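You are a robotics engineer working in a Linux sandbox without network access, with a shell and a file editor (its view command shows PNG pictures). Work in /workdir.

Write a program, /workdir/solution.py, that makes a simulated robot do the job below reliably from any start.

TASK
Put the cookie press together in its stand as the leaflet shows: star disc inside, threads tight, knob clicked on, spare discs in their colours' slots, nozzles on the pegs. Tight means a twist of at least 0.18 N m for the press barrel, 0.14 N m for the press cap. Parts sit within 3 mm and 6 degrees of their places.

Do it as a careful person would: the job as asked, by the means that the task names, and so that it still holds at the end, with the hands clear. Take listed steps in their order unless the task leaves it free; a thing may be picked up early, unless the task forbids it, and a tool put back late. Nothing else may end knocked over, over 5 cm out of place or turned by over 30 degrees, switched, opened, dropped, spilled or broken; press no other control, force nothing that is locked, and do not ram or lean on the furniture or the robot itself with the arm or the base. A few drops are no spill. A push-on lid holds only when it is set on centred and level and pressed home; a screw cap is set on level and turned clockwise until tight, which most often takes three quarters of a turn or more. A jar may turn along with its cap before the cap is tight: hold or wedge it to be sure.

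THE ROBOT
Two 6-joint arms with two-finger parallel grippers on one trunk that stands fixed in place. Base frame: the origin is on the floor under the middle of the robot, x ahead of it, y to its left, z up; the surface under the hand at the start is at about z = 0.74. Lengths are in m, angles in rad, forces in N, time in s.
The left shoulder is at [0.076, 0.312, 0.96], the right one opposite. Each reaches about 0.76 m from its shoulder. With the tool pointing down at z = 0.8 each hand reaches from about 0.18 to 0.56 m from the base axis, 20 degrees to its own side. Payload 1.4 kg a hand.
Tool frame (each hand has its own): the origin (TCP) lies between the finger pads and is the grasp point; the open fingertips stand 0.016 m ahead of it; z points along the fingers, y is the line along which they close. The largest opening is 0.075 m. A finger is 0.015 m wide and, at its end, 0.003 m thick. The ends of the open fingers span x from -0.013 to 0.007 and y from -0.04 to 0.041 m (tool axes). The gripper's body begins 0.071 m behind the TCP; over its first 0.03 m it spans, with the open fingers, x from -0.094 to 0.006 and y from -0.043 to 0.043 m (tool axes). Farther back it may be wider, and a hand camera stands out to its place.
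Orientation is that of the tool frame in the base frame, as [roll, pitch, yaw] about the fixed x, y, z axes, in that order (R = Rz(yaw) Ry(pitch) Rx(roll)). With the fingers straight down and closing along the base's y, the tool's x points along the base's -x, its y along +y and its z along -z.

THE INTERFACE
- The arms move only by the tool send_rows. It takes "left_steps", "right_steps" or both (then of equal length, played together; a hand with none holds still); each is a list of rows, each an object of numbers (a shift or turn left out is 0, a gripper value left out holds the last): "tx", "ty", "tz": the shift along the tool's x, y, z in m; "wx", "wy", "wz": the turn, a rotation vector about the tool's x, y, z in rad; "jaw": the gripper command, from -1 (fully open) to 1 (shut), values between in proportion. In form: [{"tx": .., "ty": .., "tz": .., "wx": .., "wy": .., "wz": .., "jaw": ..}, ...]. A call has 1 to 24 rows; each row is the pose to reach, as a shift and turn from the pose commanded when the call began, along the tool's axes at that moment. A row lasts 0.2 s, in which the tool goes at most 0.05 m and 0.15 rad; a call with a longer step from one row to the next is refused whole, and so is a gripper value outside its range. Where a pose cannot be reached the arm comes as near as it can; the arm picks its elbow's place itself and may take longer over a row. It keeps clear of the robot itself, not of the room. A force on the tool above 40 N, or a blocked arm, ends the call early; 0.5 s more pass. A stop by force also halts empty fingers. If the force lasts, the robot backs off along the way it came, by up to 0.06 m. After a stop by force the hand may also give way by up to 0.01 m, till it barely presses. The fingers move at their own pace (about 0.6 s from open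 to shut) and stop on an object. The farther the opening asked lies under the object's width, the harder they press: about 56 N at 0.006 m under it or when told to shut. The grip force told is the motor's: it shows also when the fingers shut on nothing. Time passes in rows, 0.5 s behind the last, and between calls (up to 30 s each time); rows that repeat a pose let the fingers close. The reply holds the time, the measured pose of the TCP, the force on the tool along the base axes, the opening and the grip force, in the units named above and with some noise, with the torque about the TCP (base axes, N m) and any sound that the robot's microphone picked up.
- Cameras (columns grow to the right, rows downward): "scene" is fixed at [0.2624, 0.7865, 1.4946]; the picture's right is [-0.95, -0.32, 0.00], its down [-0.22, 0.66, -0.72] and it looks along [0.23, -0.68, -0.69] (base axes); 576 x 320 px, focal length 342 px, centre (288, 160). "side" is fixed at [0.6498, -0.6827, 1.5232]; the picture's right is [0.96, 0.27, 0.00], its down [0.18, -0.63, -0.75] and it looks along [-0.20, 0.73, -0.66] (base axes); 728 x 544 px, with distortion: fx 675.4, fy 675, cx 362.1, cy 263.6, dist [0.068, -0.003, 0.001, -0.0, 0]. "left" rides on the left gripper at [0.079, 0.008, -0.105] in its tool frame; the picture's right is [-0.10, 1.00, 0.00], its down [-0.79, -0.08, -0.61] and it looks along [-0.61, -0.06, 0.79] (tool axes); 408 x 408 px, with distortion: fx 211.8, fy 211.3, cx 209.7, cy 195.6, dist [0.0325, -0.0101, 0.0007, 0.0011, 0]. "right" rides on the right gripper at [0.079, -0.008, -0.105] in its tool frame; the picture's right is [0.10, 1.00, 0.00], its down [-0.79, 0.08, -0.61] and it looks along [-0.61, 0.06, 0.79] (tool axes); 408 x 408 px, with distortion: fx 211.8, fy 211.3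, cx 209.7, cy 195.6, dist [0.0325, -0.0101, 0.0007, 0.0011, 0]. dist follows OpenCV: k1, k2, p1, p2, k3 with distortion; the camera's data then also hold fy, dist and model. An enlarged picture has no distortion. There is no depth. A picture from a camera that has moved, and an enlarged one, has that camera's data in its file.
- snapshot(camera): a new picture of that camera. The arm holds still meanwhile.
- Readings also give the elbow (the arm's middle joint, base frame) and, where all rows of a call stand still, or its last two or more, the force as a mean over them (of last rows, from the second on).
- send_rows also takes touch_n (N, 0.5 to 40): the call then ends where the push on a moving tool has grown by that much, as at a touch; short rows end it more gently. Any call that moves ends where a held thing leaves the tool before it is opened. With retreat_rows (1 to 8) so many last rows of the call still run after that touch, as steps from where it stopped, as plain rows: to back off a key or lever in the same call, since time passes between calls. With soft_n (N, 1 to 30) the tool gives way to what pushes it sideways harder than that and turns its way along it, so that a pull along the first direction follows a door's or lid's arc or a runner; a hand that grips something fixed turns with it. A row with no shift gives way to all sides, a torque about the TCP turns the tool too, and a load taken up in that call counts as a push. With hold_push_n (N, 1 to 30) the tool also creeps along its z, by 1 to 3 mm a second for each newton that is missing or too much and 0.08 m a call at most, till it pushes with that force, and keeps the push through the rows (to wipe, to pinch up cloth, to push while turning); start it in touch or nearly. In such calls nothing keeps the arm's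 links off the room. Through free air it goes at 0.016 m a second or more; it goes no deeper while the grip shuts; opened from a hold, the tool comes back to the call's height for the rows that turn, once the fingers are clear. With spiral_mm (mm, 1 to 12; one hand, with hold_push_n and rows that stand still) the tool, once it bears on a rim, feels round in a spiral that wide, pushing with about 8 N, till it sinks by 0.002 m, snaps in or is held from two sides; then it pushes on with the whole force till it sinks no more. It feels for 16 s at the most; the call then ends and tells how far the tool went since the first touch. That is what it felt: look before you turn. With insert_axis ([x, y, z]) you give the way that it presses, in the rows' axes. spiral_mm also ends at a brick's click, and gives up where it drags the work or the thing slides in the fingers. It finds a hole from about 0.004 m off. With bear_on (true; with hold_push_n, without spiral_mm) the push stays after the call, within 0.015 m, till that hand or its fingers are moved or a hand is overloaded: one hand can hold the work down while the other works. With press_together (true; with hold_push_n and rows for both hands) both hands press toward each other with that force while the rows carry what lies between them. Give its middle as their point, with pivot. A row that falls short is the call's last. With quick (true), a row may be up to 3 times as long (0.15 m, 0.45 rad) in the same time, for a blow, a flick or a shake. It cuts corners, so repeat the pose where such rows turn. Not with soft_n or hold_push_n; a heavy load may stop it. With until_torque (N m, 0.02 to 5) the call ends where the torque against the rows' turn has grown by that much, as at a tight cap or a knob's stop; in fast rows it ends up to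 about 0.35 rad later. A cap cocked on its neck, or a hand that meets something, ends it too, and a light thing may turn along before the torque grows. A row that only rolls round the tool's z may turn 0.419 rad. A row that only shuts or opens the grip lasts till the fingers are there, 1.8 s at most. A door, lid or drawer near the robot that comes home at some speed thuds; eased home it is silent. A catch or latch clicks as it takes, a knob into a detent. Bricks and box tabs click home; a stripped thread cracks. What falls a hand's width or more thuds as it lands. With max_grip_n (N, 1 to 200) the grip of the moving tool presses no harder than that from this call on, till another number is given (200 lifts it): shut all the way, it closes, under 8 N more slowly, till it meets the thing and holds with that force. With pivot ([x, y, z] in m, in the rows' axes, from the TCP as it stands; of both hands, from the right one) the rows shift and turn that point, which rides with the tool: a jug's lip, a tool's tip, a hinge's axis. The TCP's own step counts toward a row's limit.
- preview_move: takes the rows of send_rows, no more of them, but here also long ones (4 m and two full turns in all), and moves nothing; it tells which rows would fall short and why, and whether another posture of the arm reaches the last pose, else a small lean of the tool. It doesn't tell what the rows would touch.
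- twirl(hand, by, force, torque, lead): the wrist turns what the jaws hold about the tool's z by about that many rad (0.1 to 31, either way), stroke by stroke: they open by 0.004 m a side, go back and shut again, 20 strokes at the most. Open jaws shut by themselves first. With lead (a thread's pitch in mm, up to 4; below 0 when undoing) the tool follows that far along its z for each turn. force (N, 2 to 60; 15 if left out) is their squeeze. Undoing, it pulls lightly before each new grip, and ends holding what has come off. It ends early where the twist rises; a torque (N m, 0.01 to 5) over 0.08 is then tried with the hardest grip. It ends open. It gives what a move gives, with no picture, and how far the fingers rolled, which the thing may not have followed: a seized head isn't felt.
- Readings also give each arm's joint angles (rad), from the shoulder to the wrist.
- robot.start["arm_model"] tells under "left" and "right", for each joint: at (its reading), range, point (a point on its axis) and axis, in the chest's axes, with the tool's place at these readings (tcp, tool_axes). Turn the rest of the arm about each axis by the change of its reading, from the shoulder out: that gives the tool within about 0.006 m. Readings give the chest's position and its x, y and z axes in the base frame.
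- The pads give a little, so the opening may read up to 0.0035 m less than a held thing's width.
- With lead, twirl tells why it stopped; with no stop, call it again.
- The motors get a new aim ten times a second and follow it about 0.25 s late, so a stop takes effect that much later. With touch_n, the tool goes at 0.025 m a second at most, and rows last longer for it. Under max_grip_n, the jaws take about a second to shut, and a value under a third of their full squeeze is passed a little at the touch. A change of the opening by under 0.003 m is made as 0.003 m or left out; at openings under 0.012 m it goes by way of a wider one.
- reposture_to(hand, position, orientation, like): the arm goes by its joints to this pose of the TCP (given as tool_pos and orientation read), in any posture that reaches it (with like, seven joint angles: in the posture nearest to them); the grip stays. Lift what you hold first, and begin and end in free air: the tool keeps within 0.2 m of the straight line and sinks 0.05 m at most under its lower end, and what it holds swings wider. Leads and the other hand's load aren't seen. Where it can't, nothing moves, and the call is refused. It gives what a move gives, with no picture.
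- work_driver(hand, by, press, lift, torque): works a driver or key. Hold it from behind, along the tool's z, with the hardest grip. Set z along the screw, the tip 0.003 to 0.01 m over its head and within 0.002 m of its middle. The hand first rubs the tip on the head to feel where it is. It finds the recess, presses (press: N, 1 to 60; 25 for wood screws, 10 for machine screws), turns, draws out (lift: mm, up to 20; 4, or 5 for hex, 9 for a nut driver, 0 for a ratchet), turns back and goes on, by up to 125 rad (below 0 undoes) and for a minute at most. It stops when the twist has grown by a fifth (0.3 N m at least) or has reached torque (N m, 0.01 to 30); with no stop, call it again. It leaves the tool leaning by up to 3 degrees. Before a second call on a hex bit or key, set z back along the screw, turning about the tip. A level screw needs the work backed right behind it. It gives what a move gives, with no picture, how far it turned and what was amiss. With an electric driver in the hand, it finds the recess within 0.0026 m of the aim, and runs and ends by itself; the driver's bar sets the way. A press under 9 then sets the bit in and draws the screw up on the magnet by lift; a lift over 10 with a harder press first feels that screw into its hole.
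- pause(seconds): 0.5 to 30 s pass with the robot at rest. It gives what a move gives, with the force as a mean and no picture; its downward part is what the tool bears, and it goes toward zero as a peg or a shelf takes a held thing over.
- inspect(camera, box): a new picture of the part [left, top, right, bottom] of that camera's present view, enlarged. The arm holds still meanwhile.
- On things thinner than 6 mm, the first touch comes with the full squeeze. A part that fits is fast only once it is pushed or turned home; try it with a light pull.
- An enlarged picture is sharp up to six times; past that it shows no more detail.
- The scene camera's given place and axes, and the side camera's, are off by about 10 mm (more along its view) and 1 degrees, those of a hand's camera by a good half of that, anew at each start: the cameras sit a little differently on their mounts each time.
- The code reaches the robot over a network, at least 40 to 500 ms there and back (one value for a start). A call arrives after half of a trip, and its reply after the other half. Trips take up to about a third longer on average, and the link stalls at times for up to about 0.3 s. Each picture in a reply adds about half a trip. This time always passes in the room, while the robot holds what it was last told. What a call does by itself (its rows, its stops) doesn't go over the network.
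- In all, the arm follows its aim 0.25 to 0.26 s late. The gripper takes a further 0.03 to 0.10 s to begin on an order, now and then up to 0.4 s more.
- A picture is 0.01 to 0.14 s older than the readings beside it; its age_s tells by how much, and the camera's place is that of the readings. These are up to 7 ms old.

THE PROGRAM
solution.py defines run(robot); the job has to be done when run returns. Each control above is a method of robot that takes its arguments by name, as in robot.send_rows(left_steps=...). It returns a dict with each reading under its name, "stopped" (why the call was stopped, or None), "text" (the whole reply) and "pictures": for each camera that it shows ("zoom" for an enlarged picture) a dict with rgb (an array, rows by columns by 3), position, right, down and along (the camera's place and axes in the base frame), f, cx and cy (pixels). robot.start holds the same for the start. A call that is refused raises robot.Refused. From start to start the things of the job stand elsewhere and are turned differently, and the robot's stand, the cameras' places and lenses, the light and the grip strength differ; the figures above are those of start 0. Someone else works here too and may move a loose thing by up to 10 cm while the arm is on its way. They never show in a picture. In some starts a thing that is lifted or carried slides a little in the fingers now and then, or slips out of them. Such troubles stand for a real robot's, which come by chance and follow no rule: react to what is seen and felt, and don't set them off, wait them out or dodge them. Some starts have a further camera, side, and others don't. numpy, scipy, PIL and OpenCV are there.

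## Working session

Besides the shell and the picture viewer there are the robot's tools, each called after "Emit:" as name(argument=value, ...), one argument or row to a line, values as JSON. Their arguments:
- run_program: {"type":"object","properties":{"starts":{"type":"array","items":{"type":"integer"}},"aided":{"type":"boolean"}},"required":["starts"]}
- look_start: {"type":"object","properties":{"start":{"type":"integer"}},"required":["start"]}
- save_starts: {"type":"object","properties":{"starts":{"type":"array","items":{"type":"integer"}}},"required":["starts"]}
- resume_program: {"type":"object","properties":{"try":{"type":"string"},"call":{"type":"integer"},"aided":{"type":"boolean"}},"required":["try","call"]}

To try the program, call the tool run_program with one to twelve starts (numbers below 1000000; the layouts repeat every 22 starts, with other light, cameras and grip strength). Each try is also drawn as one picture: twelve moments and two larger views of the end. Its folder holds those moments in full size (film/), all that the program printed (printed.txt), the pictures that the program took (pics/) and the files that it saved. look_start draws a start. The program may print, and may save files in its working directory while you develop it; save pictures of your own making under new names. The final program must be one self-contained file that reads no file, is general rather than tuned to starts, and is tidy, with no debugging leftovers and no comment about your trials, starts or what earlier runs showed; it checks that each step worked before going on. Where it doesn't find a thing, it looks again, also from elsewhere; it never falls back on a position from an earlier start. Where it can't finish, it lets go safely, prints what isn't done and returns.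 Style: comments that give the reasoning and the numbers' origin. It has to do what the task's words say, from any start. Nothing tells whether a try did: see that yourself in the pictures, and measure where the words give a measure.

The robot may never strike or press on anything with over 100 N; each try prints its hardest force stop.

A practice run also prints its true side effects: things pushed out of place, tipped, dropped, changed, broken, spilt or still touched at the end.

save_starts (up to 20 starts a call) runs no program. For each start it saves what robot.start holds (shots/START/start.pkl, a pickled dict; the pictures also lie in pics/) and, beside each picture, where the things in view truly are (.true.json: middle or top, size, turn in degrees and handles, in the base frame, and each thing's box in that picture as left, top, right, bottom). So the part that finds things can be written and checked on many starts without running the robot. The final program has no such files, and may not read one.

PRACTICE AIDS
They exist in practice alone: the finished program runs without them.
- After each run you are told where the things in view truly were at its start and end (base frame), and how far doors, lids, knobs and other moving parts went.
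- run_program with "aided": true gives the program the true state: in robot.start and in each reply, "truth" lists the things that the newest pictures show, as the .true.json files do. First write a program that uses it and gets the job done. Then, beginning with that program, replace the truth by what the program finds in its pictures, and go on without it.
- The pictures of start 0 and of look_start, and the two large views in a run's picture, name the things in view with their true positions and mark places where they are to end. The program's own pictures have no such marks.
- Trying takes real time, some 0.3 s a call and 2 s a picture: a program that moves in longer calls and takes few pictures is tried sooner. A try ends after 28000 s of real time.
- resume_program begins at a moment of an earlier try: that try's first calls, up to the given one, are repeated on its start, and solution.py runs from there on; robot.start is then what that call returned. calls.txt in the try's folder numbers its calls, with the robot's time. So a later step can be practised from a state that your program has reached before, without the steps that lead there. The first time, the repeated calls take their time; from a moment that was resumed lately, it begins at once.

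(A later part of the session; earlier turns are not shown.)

View /workdir/dev/m.png

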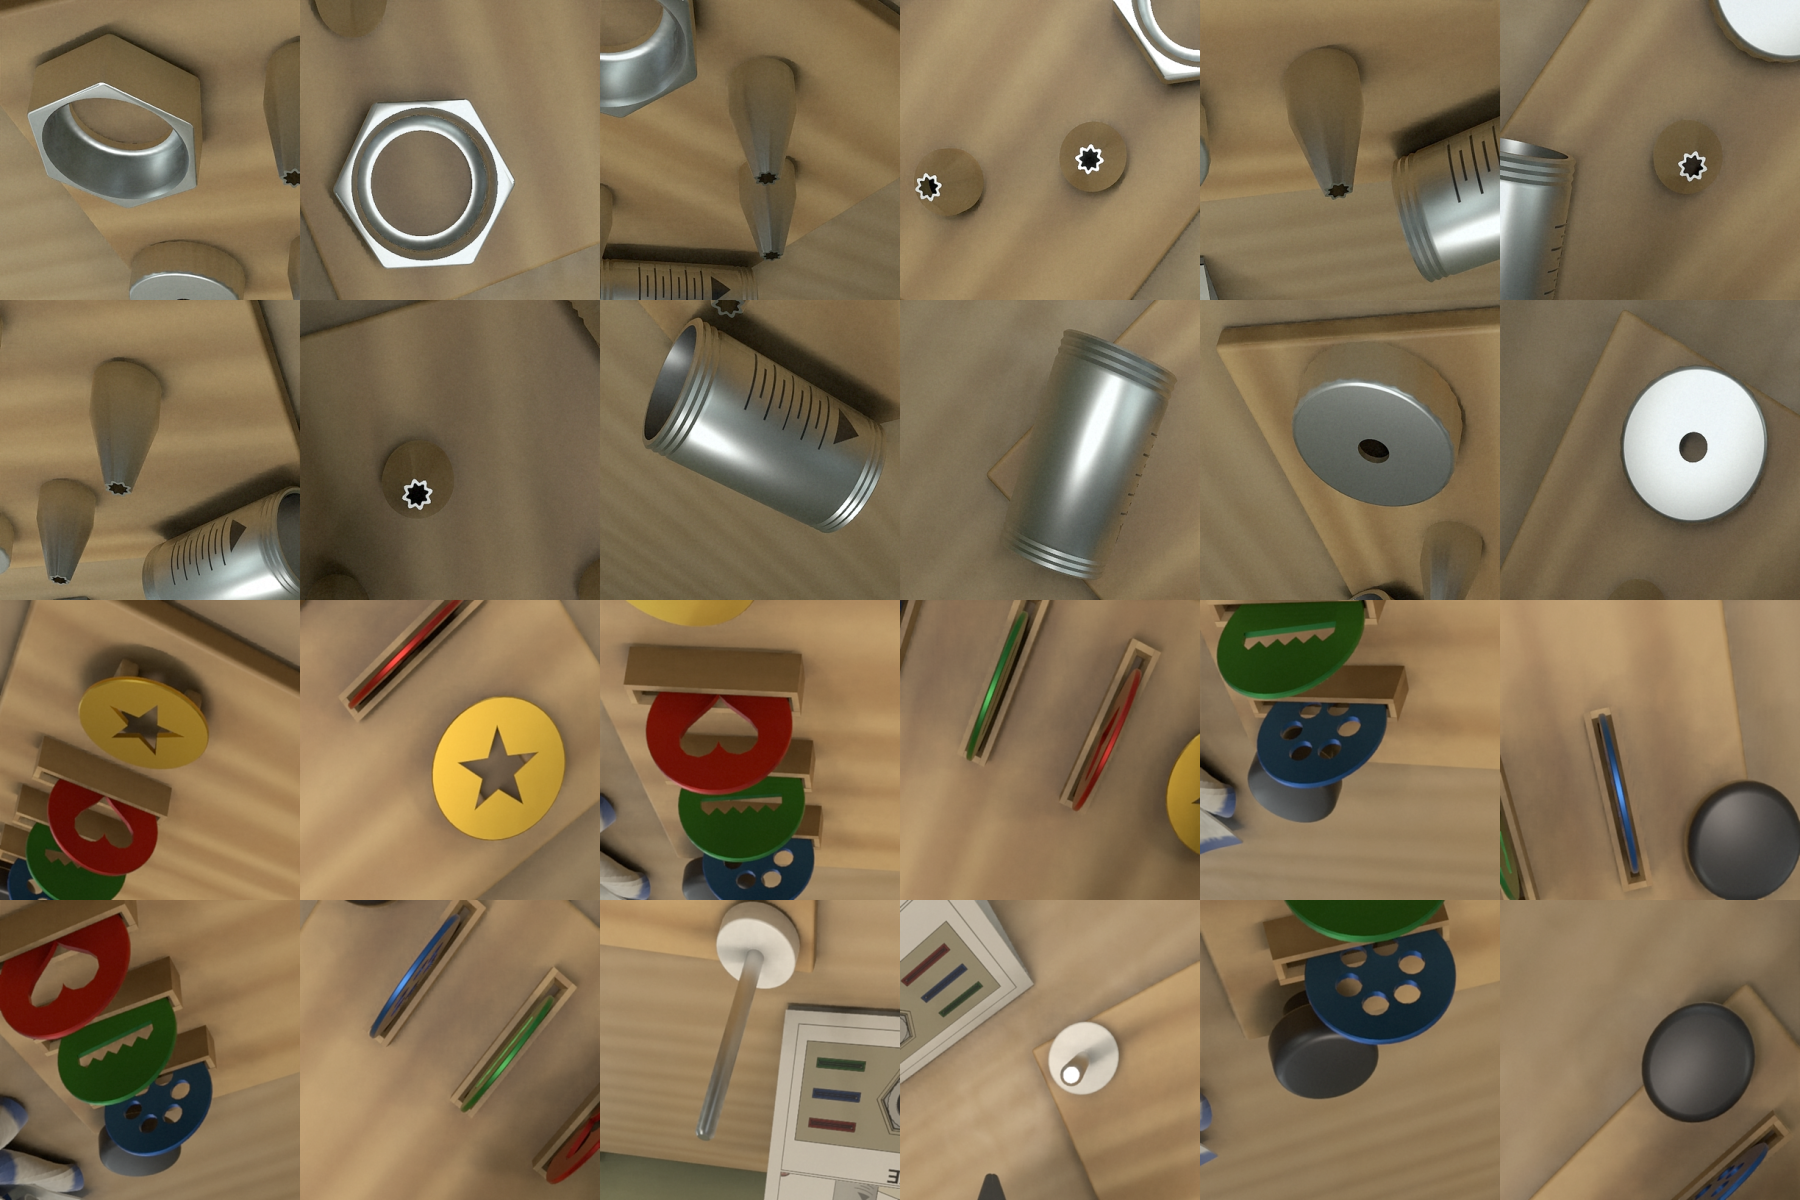

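```bash
cd /workdir && ls -la . src dev runs && wc -l src/*.py dev/*.py
```

```text
.:
total 88
drwxr-xr-x  8 agent agent  4096 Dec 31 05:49 .
drwxr-xr-x 22 root  root   4096 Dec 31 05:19 ..
drwxr-xr-x  3 agent agent  4096 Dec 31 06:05 dev
drwxr-xr-x  2 agent agent  4096 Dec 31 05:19 pics
drwxr-xr-x 15 agent agent  4096 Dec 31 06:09 runs
drwxr-xr-x 42 agent agent  4096 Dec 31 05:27 shots
-rw-r--r--  1 agent agent 51927 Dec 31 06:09 solution.py
drwxr-xr-x  2 agent agent  4096 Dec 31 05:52 src
drwxr-xr-x  3 agent agent  4096 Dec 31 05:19 start0

dev:
total 3632
drwxr-xr-x 3 agent agent    4096 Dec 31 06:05 .
drwxr-xr-x 8 agent agent    4096 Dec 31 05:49 ..
drwxr-xr-x 2 agent agent    4096 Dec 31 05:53 __pycache__
-rw-r--r-- 1 agent agent    3855 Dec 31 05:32 base.py
-rw-r--r-- 1 agent agent     559 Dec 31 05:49 build.py
-rw-r--r-- 1 agent agent    7910 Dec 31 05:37 cams6.pkl
-rw-r--r-- 1 agent agent    2110 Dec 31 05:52 hooks.py
-rw-r--r-- 1 agent agent    1639 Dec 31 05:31 kin0.py
-rw-r--r-- 1 agent agent   50616 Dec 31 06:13 lib.py
-rw-r--r-- 1 agent agent 2661318 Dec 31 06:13 m.png
-rw-r--r-- 1 agent agent  896275 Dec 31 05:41 m1.png
-rw-r--r-- 1 agent agent    2097 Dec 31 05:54 m1.py
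-rw-r--r-- 1 agent agent    1012 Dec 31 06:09 m2.py
-rw-r--r-- 1 agent agent     818 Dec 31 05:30 mont.py
-rw-r--r-- 1 agent agent    4682 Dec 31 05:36 standfit.py
-rw-r--r-- 1 agent agent     929 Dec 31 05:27 summ.py
-rw-r--r-- 1 agent agent     837 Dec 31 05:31 t1.py
-rw-r--r-- 1 agent agent     856 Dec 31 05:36 t2.py
-rw-r--r-- 1 agent agent    1106 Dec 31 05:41 t3.py
-rw-r--r-- 1 agent agent    1516 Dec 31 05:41 t4.py
-rw-r--r-- 1 agent agent     842 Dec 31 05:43 t5.py
-rw-r--r-- 1 agent agent    1010 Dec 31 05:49 t6.py
-rw-r--r-- 1 agent agent     408 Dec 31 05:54 t7.py
-rw-r--r-- 1 agent agent     185 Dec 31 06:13 t8.py
-rw-r--r-- 1 agent agent    2131 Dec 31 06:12 t9.py
-rw-r--r-- 1 agent agent    2103 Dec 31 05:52 util.py
-rw-r--r-- 1 agent agent    3228 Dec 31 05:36 vis0.py

runs:
total 60
drwxr-xr-x 15 agent agent 4096 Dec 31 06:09 .
drwxr-xr-x  8 agent agent 4096 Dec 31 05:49 ..
drwxr-xr-x  4 agent agent 4096 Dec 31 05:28 003_start2
drwxr-xr-x  4 agent agent 4096 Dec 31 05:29 004_start2
drwxr-xr-x  4 agent agent 4096 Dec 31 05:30 005_start2
drwxr-xr-x  4 agent agent 4096 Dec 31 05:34 006_start2
drwxr-xr-x  4 agent agent 4096 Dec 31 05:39 007_start2
drwxr-xr-x  4 agent agent 4096 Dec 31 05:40 008_start2
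drwxr-xr-x  4 agent agent 4096 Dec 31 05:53 009_start2
drwxr-xr-x  4 agent agent 4096 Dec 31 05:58 010_start2
drwxr-xr-x  4 agent agent 4096 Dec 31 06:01 011_start2
drwxr-xr-x  4 agent agent 4096 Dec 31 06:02 012_start2
drwxr-xr-x  4 agent agent 4096 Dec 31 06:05 013_start2
drwxr-xr-x  4 agent agent 4096 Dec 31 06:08 014_start2
drwxr-xr-x  4 agent agent 4096 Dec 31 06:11 015_start0

src:
total 76
drwxr-xr-x 2 agent agent  4096 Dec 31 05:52 .
drwxr-xr-x 8 agent agent  4096 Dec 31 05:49 ..
-rw-r--r-- 1 agent agent  3195 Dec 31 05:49 00_head.py
-rw-r--r-- 1 agent agent  9355 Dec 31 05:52 10_shapes.py
-rw-r--r-- 1 agent agent  1238 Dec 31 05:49 15_parts.py
-rw-r--r-- 1 agent agent 11231 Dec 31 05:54 20_vision.py
-rw-r--r-- 1 agent agent 16488 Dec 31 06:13 30_arm.py
-rw-r--r-- 1 agent agent  4758 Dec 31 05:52 40_bench.py
-rw-r--r-- 1 agent agent  4326 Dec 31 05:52 45_calibration.py
   110 src/00_head.py
   212 src/10_shapes.py
    29 src/15_parts.py
   224 src/20_vision.py
   326 src/30_arm.py
    99 src/40_bench.py
    79 src/45_calibration.py
    70 dev/base.py
    10 dev/build.py
    38 dev/hooks.py
    37 dev/kin0.py
  1082 dev/lib.py
    41 dev/m1.py
    16 dev/m2.py
    15 dev/mont.py
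    75 dev/standfit.py
    18 dev/summ.py
    19 dev/t1.py
    11 dev/t2.py
    18 dev/t3.py
    22 dev/t4.py
    12 dev/t5.py
    12 dev/t6.py
     7 dev/t7.py
     5 dev/t8.py
    38 dev/t9.py
    35 dev/util.py
    56 dev/vis0.py
  2716 total
```

```bash
cd /workdir && cat src/00_head.py src/10_shapes.py src/15_parts.py
```

```text
"""Put the cookie press together in its stand, in the order of the leaflet."""
import itertools
from dataclasses import dataclass
from functools import cached_property

import cv2
import numpy as np
from scipy.optimize import least_squares
from scipy.sparse.csgraph import dijkstra
from scipy.spatial import ConvexHull
from scipy.spatial.transform import Rotation

MM = 1e-3
DEG = np.pi / 180
TABLE = 0.74  # height of the table top, from the robot's description
UP = np.array([0.0, 0.0, 1.0])


class Setback(Exception):
    """A step did not work out; it may be worth another go."""


# --------------------------------------------------------------------------
# Poses. All are 4x4 matrices, and all helpers also take stacks of them.
# --------------------------------------------------------------------------

def unit(v):
    return v / np.maximum(np.linalg.norm(v, axis=-1, keepdims=True), 1e-12)


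def dot(a, b):
    return np.einsum("...i,...i", a, b)


def shift(x=0.0, y=0.0, z=0.0):
    pose = np.tile(np.eye(4), np.broadcast(x, y, z).shape + (1, 1))
    pose[..., 0, 3], pose[..., 1, 3], pose[..., 2, 3] = x, y, z
    return pose


def plane_turn(i, j, angle):
    pose = np.tile(np.eye(4), np.shape(angle) + (1, 1))
    pose[..., i, i] = pose[..., j, j] = np.cos(angle)
    pose[..., j, i] = np.sin(angle)
    pose[..., i, j] = -np.sin(angle)
    return pose


def rx(angle):
    return plane_turn(1, 2, angle)


def ry(angle):
    return plane_turn(2, 0, angle)


def rz(angle):
    return plane_turn(0, 1, angle)


def inverse(pose):
    return np.linalg.inv(pose)


def rotate(pose, vectors):
    return vectors @ np.swapaxes(pose[..., :3, :3], -1, -2)


def carry(pose, points):
    """Points given in a pose's frame, in the frame that the pose is in."""
    points = np.asarray(points, float)
    origin = pose[..., :3, 3] if points.ndim == 1 else pose[..., None, :3, 3]
    return rotate(pose, points) + origin


def nudge(pose, step):
    """The pose shifted by step[:3] and turned about its origin by step[3:]."""
    step = np.asarray(step, float)
    turn = Rotation.from_rotvec(step[..., 3:]).as_matrix()
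    moved = np.broadcast_to(pose, np.broadcast_shapes(pose.shape, turn.shape[:-2] + (4, 4))).copy()
    moved[..., :3, :3] = turn @ pose[..., :3, :3]
    moved[..., :3, 3] += step[..., :3]
    return moved


def step_between(start, end):
    """The step that nudges one pose onto another."""
    turn = Rotation.from_matrix(end[..., :3, :3] @ np.swapaxes(start[..., :3, :3], -1, -2))
    return np.concatenate([end[..., :3, 3] - start[..., :3, 3], turn.as_rotvec()], axis=-1)


def swing(a, b):
    """Rotation vector of the shortest turn from direction a to direction b."""
    axis = np.cross(a, b)
    return unit(axis) * np.arctan2(np.linalg.norm(axis, axis=-1), dot(a, b))[..., None]


def angle_between(a, b):
    return np.arccos(np.clip(dot(unit(a), unit(b)), -1, 1))


def heading(pose):
    return np.arctan2(pose[..., 1, 0], pose[..., 0, 0])


def spread(across, height, tilt, spin):
    """Standard deviations of a pose, from millimetres and degrees."""
    return np.array([across * MM, across * MM, height * MM, tilt * DEG, tilt * DEG, spin * DEG])


# --------------------------------------------------------------------------
# Shapes: edges to match in pictures, convex solids that hide and obstruct.
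# The builders take millimetres and degrees.
# --------------------------------------------------------------------------

class Solid:
    """A convex body; one can see through it along a bore about its z axis."""

    def __init__(self, corners, bore=0.0):
        hull = ConvexHull(np.asarray(corners, float) * MM)
        self.corners = hull.points[hull.vertices]
        self.faces = hull.points[hull.simplices]
        self.planes = np.unique(hull.equations.round(6), axis=0)
        self.middle = (self.corners.min(0) + self.corners.max(0)) / 2
        self.radius = np.linalg.norm(self.corners - self.middle, axis=1).max()
        self.bore = bore * MM

    def distance(self, points):
        """Signed distance; off a corner it errs on the near, safe side."""
        return (self.planes[:, :3] @ points.T + self.planes[:, 3:]).max(0)

    def hides(self, eye, points):
        # Shrunk by 0.6 mm, so that a body does not hide its own rounded edges.
        outside = self.planes[:, :3] @ eye + self.planes[:, 3] + 0.6 * MM
        rate = (points - eye) @ self.planes[:, :3].T + 1e-12
        enter = np.where(rate < 0, -outside / rate, 0).max(1).clip(0, 1)
        leave = np.where(rate > 0, -outside / rate, 1).min(1).clip(0, 1)
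        hidden = enter < leave
        if self.bore:
            off_axis = [np.hypot(*(eye + (points - eye) * t[:, None]).T[:2]) for t in (enter, leave)]
            hidden &= np.maximum(*off_axis) > self.bore + 0.6 * MM
        return hidden

    def skin(self, pitch):
        """Points all over the surface, about a pitch apart."""
        points = []
        for a, b, c in self.faces:
            n = int(2 * max(map(np.linalg.norm, (a - b, b - c, c - a))) / pitch) + 1
            i, j = np.triu_indices(n + 1)
            points.append(a + np.outer(i / n, b - a) + np.outer(1 - j / n, c - a))
        points = np.vstack(points)
        # In each cell keep the point on the most faces, so the edges survive.
        faces = (np.abs(points @ self.planes[:, :3].T + self.planes[:, 3]) < 1e-5).sum(1)
        points = points[np.argsort(-faces, kind="stable")]
        _, first = np.unique((points / pitch).round(), axis=0, return_index=True)
        return np.unique(np.vstack([self.corners, points[first]]).round(6), axis=0)


def polygon(radius, sides, x=0.0, y=0.0):
    angles = np.arange(sides) * 2 * np.pi / sides
    return np.c_[x + radius * np.cos(angles), y + radius * np.sin(angles)]


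def rectangle(length, width, x=0.0, y=0.0):
    return np.array([(-1, -1), (1, -1), (1, 1), (-1, 1)]) * (length / 2, width / 2) + (x, y)


def prism(outline, low, high, bore=0.0):
    return Solid([(*corner, z) for corner in outline for z in (low, high)], bore)


def turned(profile, bore=0.0, x=0.0, y=0.0):
    """A solid of revolution from (radius, height) pairs."""
    return Solid([(*corner, z) for r, z in profile for corner in polygon(r, 16, x, y)], bore)


def edge_rows(points, along, face_a, face_b, fillet=0.0):
    """Rows of: the fillet's centre, the edge's direction, both normals, fillet."""
    points, along, face_a, face_b = np.broadcast_arrays(points, along, face_a, face_b)
    centres = points - fillet * (face_a + face_b) / (1 + dot(face_a, face_b))[:, None]
    return np.c_[centres * MM, along, face_a, face_b, np.full(len(points), fillet * MM)]


def level_edges(points, outward, z, faces, fillet):
    """`faces` are the slopes of the two normals: 0 is outward, 90 is up."""
    outward = np.c_[outward, np.zeros(len(points))]
    a, b = (outward * np.cos(slope * DEG) + UP * np.sin(slope * DEG) for slope in faces)
    return edge_rows(np.c_[points, np.full(len(points), z)], np.cross(UP, outward), a, b, fillet)


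def strew(a, b, pitch):
    a, b = np.asarray(a, float), np.asarray(b, float)
    count = max(1, round(np.linalg.norm(b - a) / pitch))
    return a + np.outer((np.arange(count) + 0.7) / (count + 0.4), b - a)


def rim(outline, z, faces, fillet=0.0, pitch=5.0):
    rows = []
    for a, b in zip(outline, np.roll(outline, -1, axis=0)):
        points = strew(a, b, pitch)
        outward = np.tile(unit(b - a)[::-1] * (1, -1), (len(points), 1))
        rows.append(level_edges(points, outward, z, faces, fillet))
    return np.vstack(rows)


def circle(radius, z, faces, fillet=0.0, count=36, x=0.0, y=0.0):
    return level_edges(polygon(radius, count, x, y), polygon(1, count), z, faces, fillet)


def uprights(outline, low, high, fillet=0.0, pitch=5.0):
    outward = np.c_[unit(np.roll(outline, -1, axis=0) - outline)[:, ::-1] * (1, -1), np.zeros(len(outline))]
    return np.vstack([
        edge_rows(strew((*corner, low), (*corner, high), pitch), UP, outward[i - 1], outward[i], fillet)
        for i, corner in enumerate(outline)])


def flank(low, high, pitch=3.5, x=0.0, y=0.0):
    """A cone between two (radius, height) pairs; its outline depends on the eye."""
    points = strew(low, high, pitch)
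    normal = unit(np.subtract(high, low))[::-1] * (1, -1)
    return np.c_[points * MM, np.tile([*normal, x * MM, y * MM], (len(points), 1))]


TOP, BOTTOM, FOOT = (0, 90), (-90, 0), (0, 0)  # the faces that meet in an edge
ON_TOP, UNDERNEATH = (90, 90), (-90, -90)


class Shape:
    def __init__(self, solids, edges=(), flanks=()):
        self.solids = solids
        self.edges = np.vstack([np.zeros((0, 13)), *edges])
        self.flanks = np.vstack([np.zeros((0, 6)), *flanks])
        self.corners = np.vstack([solid.corners for solid in solids])
        self.middle = (self.corners.min(0) + self.corners.max(0)) / 2
        self.radius = np.linalg.norm(self.corners - self.middle, axis=1).max()

    @cached_property
    def skin(self):
        return np.vstack([solid.skin(np.clip(solid.radius / 3.5, 5 * MM, 25 * MM)) for solid in self.solids])

    def outline(self, eye):
        """Points and directions of the edges that are turned toward an eye."""
        centre, along, a, b, fillet = np.split(self.edges, [3, 6, 9, 12], axis=1)
        sight = unit(eye - centre)
        sees_a, sees_b = dot(a, sight) > 0.03, dot(b, sight) > 0.03
        grazing = unit(np.cross(along, sight))
        grazing *= np.sign(dot(grazing, a + b))[:, None]
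        both = sees_a & sees_b
        points = centre + fillet * np.where(both[:, None], unit(a + b), grazing)
        # A well rounded edge shows only where it is the silhouette.
        shown = (sees_a | sees_b) & ~(both & (fillet[:, 0] > 2 * MM))
        points, directions = [points[shown]], [along[shown]]

        r, z, out, up, x, y = self.flanks.T
        cosine = (out * r - up * (eye[2] - z)) / (out * np.hypot(eye[0] - x, eye[1] - y) + 1e-9)
        for side in (-1, 1):
            angle = np.arctan2(eye[1] - y, eye[0] - x) + side * np.arccos(cosine.clip(-1, 1))
            cos, sin = np.cos(angle), np.sin(angle)
            points.append(np.c_[x + r * cos, y + r * sin, z][np.abs(cosine) < 1])
            directions.append(np.c_[-up * cos, -up * sin, out][np.abs(cosine) < 1])
        return np.vstack(points), np.vstack(directions)


@dataclass(eq=False)
class Thing:
    name: str
    shape: Shape
    pose: np.ndarray

    def at(self, pose):
        return Thing(self.name, self.shape, pose)

    @property
    def middle(self):
        return carry(self.pose, self.shape.middle)

    @property
    def axis(self):
        return self.pose[:3, 2]

    @property
    def corners(self):
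        return carry(self.pose, self.shape.corners)

    def hides(self, eye, points):
        back = inverse(self.pose)
        eye, points = carry(back, eye), carry(back, points)
        rays = unit(points - eye)
        hidden = np.zeros(len(points), bool)
        for solid in self.shape.solids:
            to_middle = solid.middle - eye
            near = to_middle @ to_middle - (rays @ to_middle).clip(0) ** 2 < solid.radius ** 2
            if near.any():
                hidden[near] |= solid.hides(eye, points[near])
        return hidden

    def distance(self, points, limit):
        """Signed distance of points from the thing, cut off at a limit."""
        result = np.full(len(points), limit)
        offset = points - self.middle
        close = np.flatnonzero(dot(offset, offset) < (self.shape.radius + limit) ** 2)
        local = carry(inverse(self.pose), points[close])
        for solid in self.shape.solids if len(close) else ():
            inside = ((local > solid.corners.min(0) - limit) & (local < solid.corners.max(0) + limit)).all(1)
            if inside.any():
                result[close[inside]] = np.minimum(result[close[inside]], solid.distance(local[inside]))
        return result


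def room_about(shape, poses, obstacles, limit=0.03):
    """Distance from the table and the obstacles for each pose of a shape."""
    room = (carry(poses, shape.corners)[..., 2].min(1) - TABLE).clip(None, limit)
    middles = carry(poses, shape.middle)
    for thing in obstacles:
        close = thing.distance(middles, shape.radius + limit) < shape.radius + limit
        if close.any():
            points = carry(poses[close], shape.skin)
            distances = thing.distance(points.reshape(-1, 3), limit).reshape(len(points), -1)
            room[close] = np.minimum(room[close], distances.min(1))
    return room


# --------------------------------------------------------------------------
# The things of the job, measured in enlarged pictures. A part's z axis points
# up when it is assembled, and its origin is at the middle of its lower end.
# --------------------------------------------------------------------------

DECK = 18.0  # top of the stand's plate
PEGS = [(-60, -24), (-105, -24), (-85, 26)]
SLOT_X, SLOT_YS = 88.0, (33, 0, -33)


def stand_shape():
    plate, wall = rectangle(260, 110), polygon(41, 6)
    solids = [prism(plate, 0, DECK), prism(wall, DECK - 2, 26, bore=32)]
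    edges = [rim(plate, DECK, TOP, 1.5, 10), rim(plate, 0.5, FOOT, pitch=20),
             rim(wall, 26, TOP), rim(wall, DECK, FOOT, pitch=10), rim(polygon(36, 6), 26, ON_TOP)]
    flanks = []
    for y in SLOT_YS:
        holder = rectangle(55.6, 10.4, SLOT_X, y)
        solids.append(prism(holder, DECK - 2, 32))
        edges += [rim(holder, 32, TOP, pitch=7), rim(holder, DECK, FOOT, pitch=7), uprights(holder, DECK, 32)]
    for x, y in PEGS:
        solids.append(turned([(9, DECK - 2), (9, 27), (5.5, 32)], x=x, y=y))
        edges.append(circle(5.5, 32, ON_TOP, count=12, x=x, y=y))
    return Shape(solids, edges, flanks)


STAND = stand_shape()
```

```bash
cd /workdir && cat src/20_vision.py
```

```text
# --------------------------------------------------------------------------
# Matching shapes to pictures. The metal parts mirror the wood, so their
# colours say little; their edges, with their directions, say a lot.
# --------------------------------------------------------------------------

DIRECTIONS = 12  # edge directions told apart in the coarse search


class View:
    """An enlarged (so undistorted) picture, with the camera's pose."""

    def __init__(self, picture, pose, blockers=()):
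        self.rgb = np.ascontiguousarray(picture["rgb"], np.uint8)
        self.focal = picture["f"]
        self.centre = np.array([picture["cx"], picture["cy"]]) - 0.5  # to array indices
        self.size = np.array(self.rgb.shape[1::-1])
        self.pose = pose
        self.blockers = list(blockers)  # the robot's links at that moment

    @property
    def eye(self):
        return self.pose[:3, 3]

    @cached_property
    def tones(self):
        """Log colours: a step in them is a contrast, whatever the light."""
        return np.log(cv2.GaussianBlur(self.rgb.astype(np.float32), (0, 0), 0.8) + 25)

    @cached_property
    def slopes(self):
        """Gradient of the channel that changes most, and the grain's share of it."""
        tones = cv2.GaussianBlur(self.tones, (0, 0), 0.7)
        gx, gy = (cv2.Sobel(tones, -1, *order) / 8 for order in ((1, 0), (0, 1)))
        best = (gx ** 2 + gy ** 2).argmax(2)[..., None]
        gx, gy = (np.take_along_axis(g, best, 2)[..., 0] for g in (gx, gy))
        return gx, gy, max(float(np.median(np.hypot(gx, gy))), 0.003)

    @cached_property
    def edge_distances(self):
        """For each direction, the distance in pixels to the next such edge."""
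        gx, gy, grain = self.slopes
        scaled = [(g / grain * 100).clip(-30000, 30000).astype(np.int16) for g in (gx, gy)]
        edges = cv2.Canny(*scaled, 250, 450, L2gradient=True) > 0
        sector = np.arctan2(gx, -gy) / np.pi * DIRECTIONS
        maps = []
        for k in range(DIRECTIONS):
            off = np.abs((sector - k + DIRECTIONS / 2) % DIRECTIONS - DIRECTIONS / 2)
            maps.append(cv2.distanceTransform(np.uint8(~(edges & (off < 1.2))), cv2.DIST_L2, 3))
        return np.minimum(maps, 200)

    def project(self, points):
        local = (points - self.eye) @ self.pose[:3, :3]
        return local[..., :2] / np.maximum(local[..., 2:], 1e-3) * self.focal + self.centre

    def ray(self, pixels):
        flat = (np.asarray(pixels, float) - self.centre) / self.focal
        return rotate(self.pose, np.concatenate([flat, np.ones_like(flat[..., :1])], axis=-1))

    def drop(self, pixels, height):
        """Where the rays through pixels reach a height."""
        ray = self.ray(pixels)
        return self.eye + ray * (height - self.eye[2]) / np.minimum(ray[..., 2:], -1e-3)

    def frames(self, points, border=3):
        pixels = self.project(points)
        return ((pixels > border) & (pixels < self.size - 1 - border)).all(-1)

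    def shows(self, points, things=()):
        shown = self.frames(points)
        for thing in (*things, *self.blockers):
            if shown.any():
                shown[shown] = ~thing.hides(self.eye, points[shown])
        return shown

    def scale(self, point):
        """Pixels per metre at a point."""
        return self.focal / max((point - self.eye) @ self.pose[:3, 2], 0.02)

    def sample(self, pixels):
        pixels = pixels.astype(np.float32)
        return cv2.remap(self.tones, pixels[..., 0], pixels[..., 1], cv2.INTER_LINEAR,
                         borderMode=cv2.BORDER_REPLICATE)

    def colours(self, points):
        return np.exp(self.sample(self.project(points)[None])[0]) - 25

    def nearness(self, pixels, sectors, reach):
        """1 on an edge of the right direction, falling to 0 at `reach` pixels."""
        x = (pixels[..., 0] + 0.5).astype(np.int32).clip(0, self.size[0] - 1)
        y = (pixels[..., 1] + 0.5).astype(np.int32).clip(0, self.size[1] - 1)
        return (1 - (self.edge_distances[sectors, y, x] / np.float32(reach)) ** 2).clip(0)


def stitch(tiles):
    """One view from overlapping ones of the same camera pose, their exposures evened out."""
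    focal = tiles[0].focal
    centre = np.max([view.centre * focal / view.focal for view in tiles], axis=0) - 8
    extent = np.max([(view.size - view.centre) * focal / view.focal for view in tiles], axis=0) - 8
    size = (centre + extent).astype(int)
    total, weights = np.zeros((*size[::-1], 3), np.float32), np.full((*size[::-1], 1), 1e-9, np.float32)
    gains = []
    for view in tiles:
        warp = np.c_[np.eye(2), -view.centre] * focal / view.focal + np.c_[np.zeros((2, 2)), centre]
        rgb = cv2.warpAffine(np.float32(view.rgb), warp, size, borderMode=cv2.BORDER_REPLICATE)
        weight = cv2.warpAffine(np.float32(np.outer(*map(np.bartlett, view.size[::-1]))), warp, size)[..., None]
        shared = ((weight > 1e-3) & (weights > 1e-3))[..., 0]
        gains.append(np.median((total[shared] / weights[shared] + 1) / (rgb[shared] + 1), 0) if gains else np.ones(3))
        total += rgb * weight * np.float32(gains[-1])
        weights += weight
    rgb = (total / weights / np.median(gains, axis=0)).clip(0, 255)
    picture = {"rgb": rgb, "f": focal, "cx": centre[0] + 0.5, "cy": centre[1] + 0.5}
    return View(picture, tiles[0].pose, tiles[0].blockers)


class Trace:
    """The visible edges of a thing in one view, and how they move with it."""

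    def __init__(self, view, thing, others=()):
        points, along = thing.shape.outline(carry(inverse(thing.pose), view.eye))
        points, along = carry(thing.pose, points), rotate(thing.pose, along)
        shown = view.shows(points, [thing, *others])
        points, along = points[shown], along[shown]
        self.view, self.count, self.points = view, len(points), points
        self.share = shown.mean() if len(shown) else 0.0
        self.scale = view.scale(thing.middle)
        self.pixels = view.project(points)
        self.along = unit(view.project(points + 1e-5 * along) - self.pixels)
        self.across = self.along[:, ::-1] * (1, -1)
        angles = np.arctan2(self.along[:, 1], self.along[:, 0])
        self.sectors = np.round(angles / np.pi * DIRECTIONS).astype(int) % DIRECTIONS
        moves = [*np.eye(3), *(np.cross(axis, points - thing.middle) for axis in np.eye(3))]
        self.rates = np.stack([(view.project(points + 1e-6 * move) - self.pixels) * 1e6 for move in moves], -1)

    def offsets(self, reach):
        """Pixels across each edge to the likeliest step in the picture, or NaN."""
        steps = np.arange(-np.ceil(reach) - 1.5, np.ceil(reach) + 1.6, 0.5)
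        line = self.pixels[:, None] + self.across[:, None] * steps[:, None]
        before, on, after = (self.view.sample(line + k * self.along[:, None]) for k in (-1.5, 0, 1.5))
        tones = (before + on + after) / 3
        slope = np.linalg.norm(tones[:, 3:] - tones[:, :-3], axis=2) / 1.5
        sideways = np.linalg.norm((after - before)[:, 1:-2] + (after - before)[:, 2:-1], axis=2) / 6
        steps = steps[2:-3] + 0.25
        left, peak, right = slope[:, :-2], slope[:, 1:-1], slope[:, 2:]
        is_edge = (peak > left) & (peak >= right) & (peak > 3 * self.view.slopes[2])
        is_edge &= sideways[:, 1:-1] < 0.6 * peak
        merit = is_edge * np.minimum(peak, 0.1) ** 0.5 * np.exp(-1.4 * (steps / reach) ** 2)
        rows, best = np.arange(self.count), merit.argmax(1)
        left, peak, right = left[rows, best], peak[rows, best], right[rows, best]
        found = steps[best] + 0.25 * (left - right) / np.minimum(left - 2 * peak + right, -1e-9)
        return np.where(merit[rows, best] > 0, found, np.nan)


@dataclass
class Match:
    thing: Thing
    score: float  # share of the visible edge points that lie on an edge
    count: int  # visible edge points
    information: np.ndarray  # inverse covariance of a step about the middle


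def displaced(thing, step):
    """The thing shifted, and turned about its middle."""
    middle = shift(*thing.shape.middle)
    return thing.at(nudge(thing.pose @ middle, step) @ inverse(middle))


def traces_of(views, thing, others):
    return [trace for trace in (Trace(view, thing, others) for view in views) if trace.count >= 6]


def rough_step(traces, freedom, rounds):
    """Shrinking random search for the step that lays the edges on the picture's."""
    random = np.random.default_rng(0)
    rates = [(trace.rates @ freedom).astype(np.float32) for trace in traces]
    sway = [np.sqrt((rate ** 2).sum((1, 2)).mean()) for rate in rates]  # pixels
    best, cover = np.zeros((1, freedom.shape[1])), np.eye(freedom.shape[1]) * 1.3
    for k in range(rounds):
        steps = best[random.integers(len(best), size=1200)] + random.normal(size=(1200, len(cover))) @ cover
        steps = np.vstack([best, steps]).astype(np.float32)
        merit = 0
        for trace, rate, pixels in zip(traces, rates, sway):
            moved = trace.pixels.astype(np.float32) + np.tensordot(steps, rate, (1, 2))
            merit = merit + trace.view.nearness(moved, trace.sectors, max(2.5, pixels * 0.6 ** (k + 1))).sum(1)
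        merit = merit / sum(trace.count for trace in traces) - 0.004 * dot(steps, steps)
        best = steps[np.argsort(-merit)[:30]]
        cover = 0.6 * np.linalg.cholesky(np.cov(best.T) + 1e-4 * np.eye(len(cover))).T
    return best[:5].mean(0)


def match(views, thing, freedom, others=(), search=True):
    """Fit a thing's pose to pictures.

    `freedom` holds the standard deviations of the pose, or in its columns the
    steps, one standard deviation long, by which the thing may be off.
    """
    freedom = np.diag(freedom) if np.ndim(freedom) == 1 else freedom
    step = np.zeros(freedom.shape[1])
    nothing = Match(thing, 0.0, 0, np.zeros((6, 6)))
    if search:
        traces = traces_of(views, thing, others)
        if not traces:
            return nothing
        step = rough_step(traces, freedom, 6).astype(float)
    for reach in (6, 4, 2.5, 2):
        traces = traces_of(views, displaced(thing, freedom @ step), others)
        if not traces:
            return nothing
        # The shapes are good to about 0.25 mm, edges are found to 0.6 pixels.
        blur = [np.hypot(0.6, 0.25 * MM * trace.scale) for trace in traces]
        offsets = np.concatenate([t.offsets(reach * max(1, b)) / b for t, b in zip(traces, blur)])
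        rates = np.vstack([np.einsum("ni,nij->nj", t.across, t.rates) / b for t, b in zip(traces, blur)])
        found = np.isfinite(offsets)
        offsets, rates, start = offsets[found], rates[found], step
        lever = rates @ freedom
        for width in reach * np.array([0.8, 0.6, 0.45, 0.45, 0.45]):
            misfit = offsets - lever @ (step - start)
            # Neighbours along an edge err together, so four count as one.
            weight = 0.25 / (1 + (misfit / width) ** 2) ** 2
            normal = lever.T * weight @ lever + np.eye(len(step))
            step = step + np.linalg.solve(normal, lever.T @ (weight * misfit) - step)
    score = np.exp(-0.25 * misfit ** 2).sum() / len(found)
    return Match(displaced(thing, freedom @ step), score, len(found), rates.T * weight @ rates)
```

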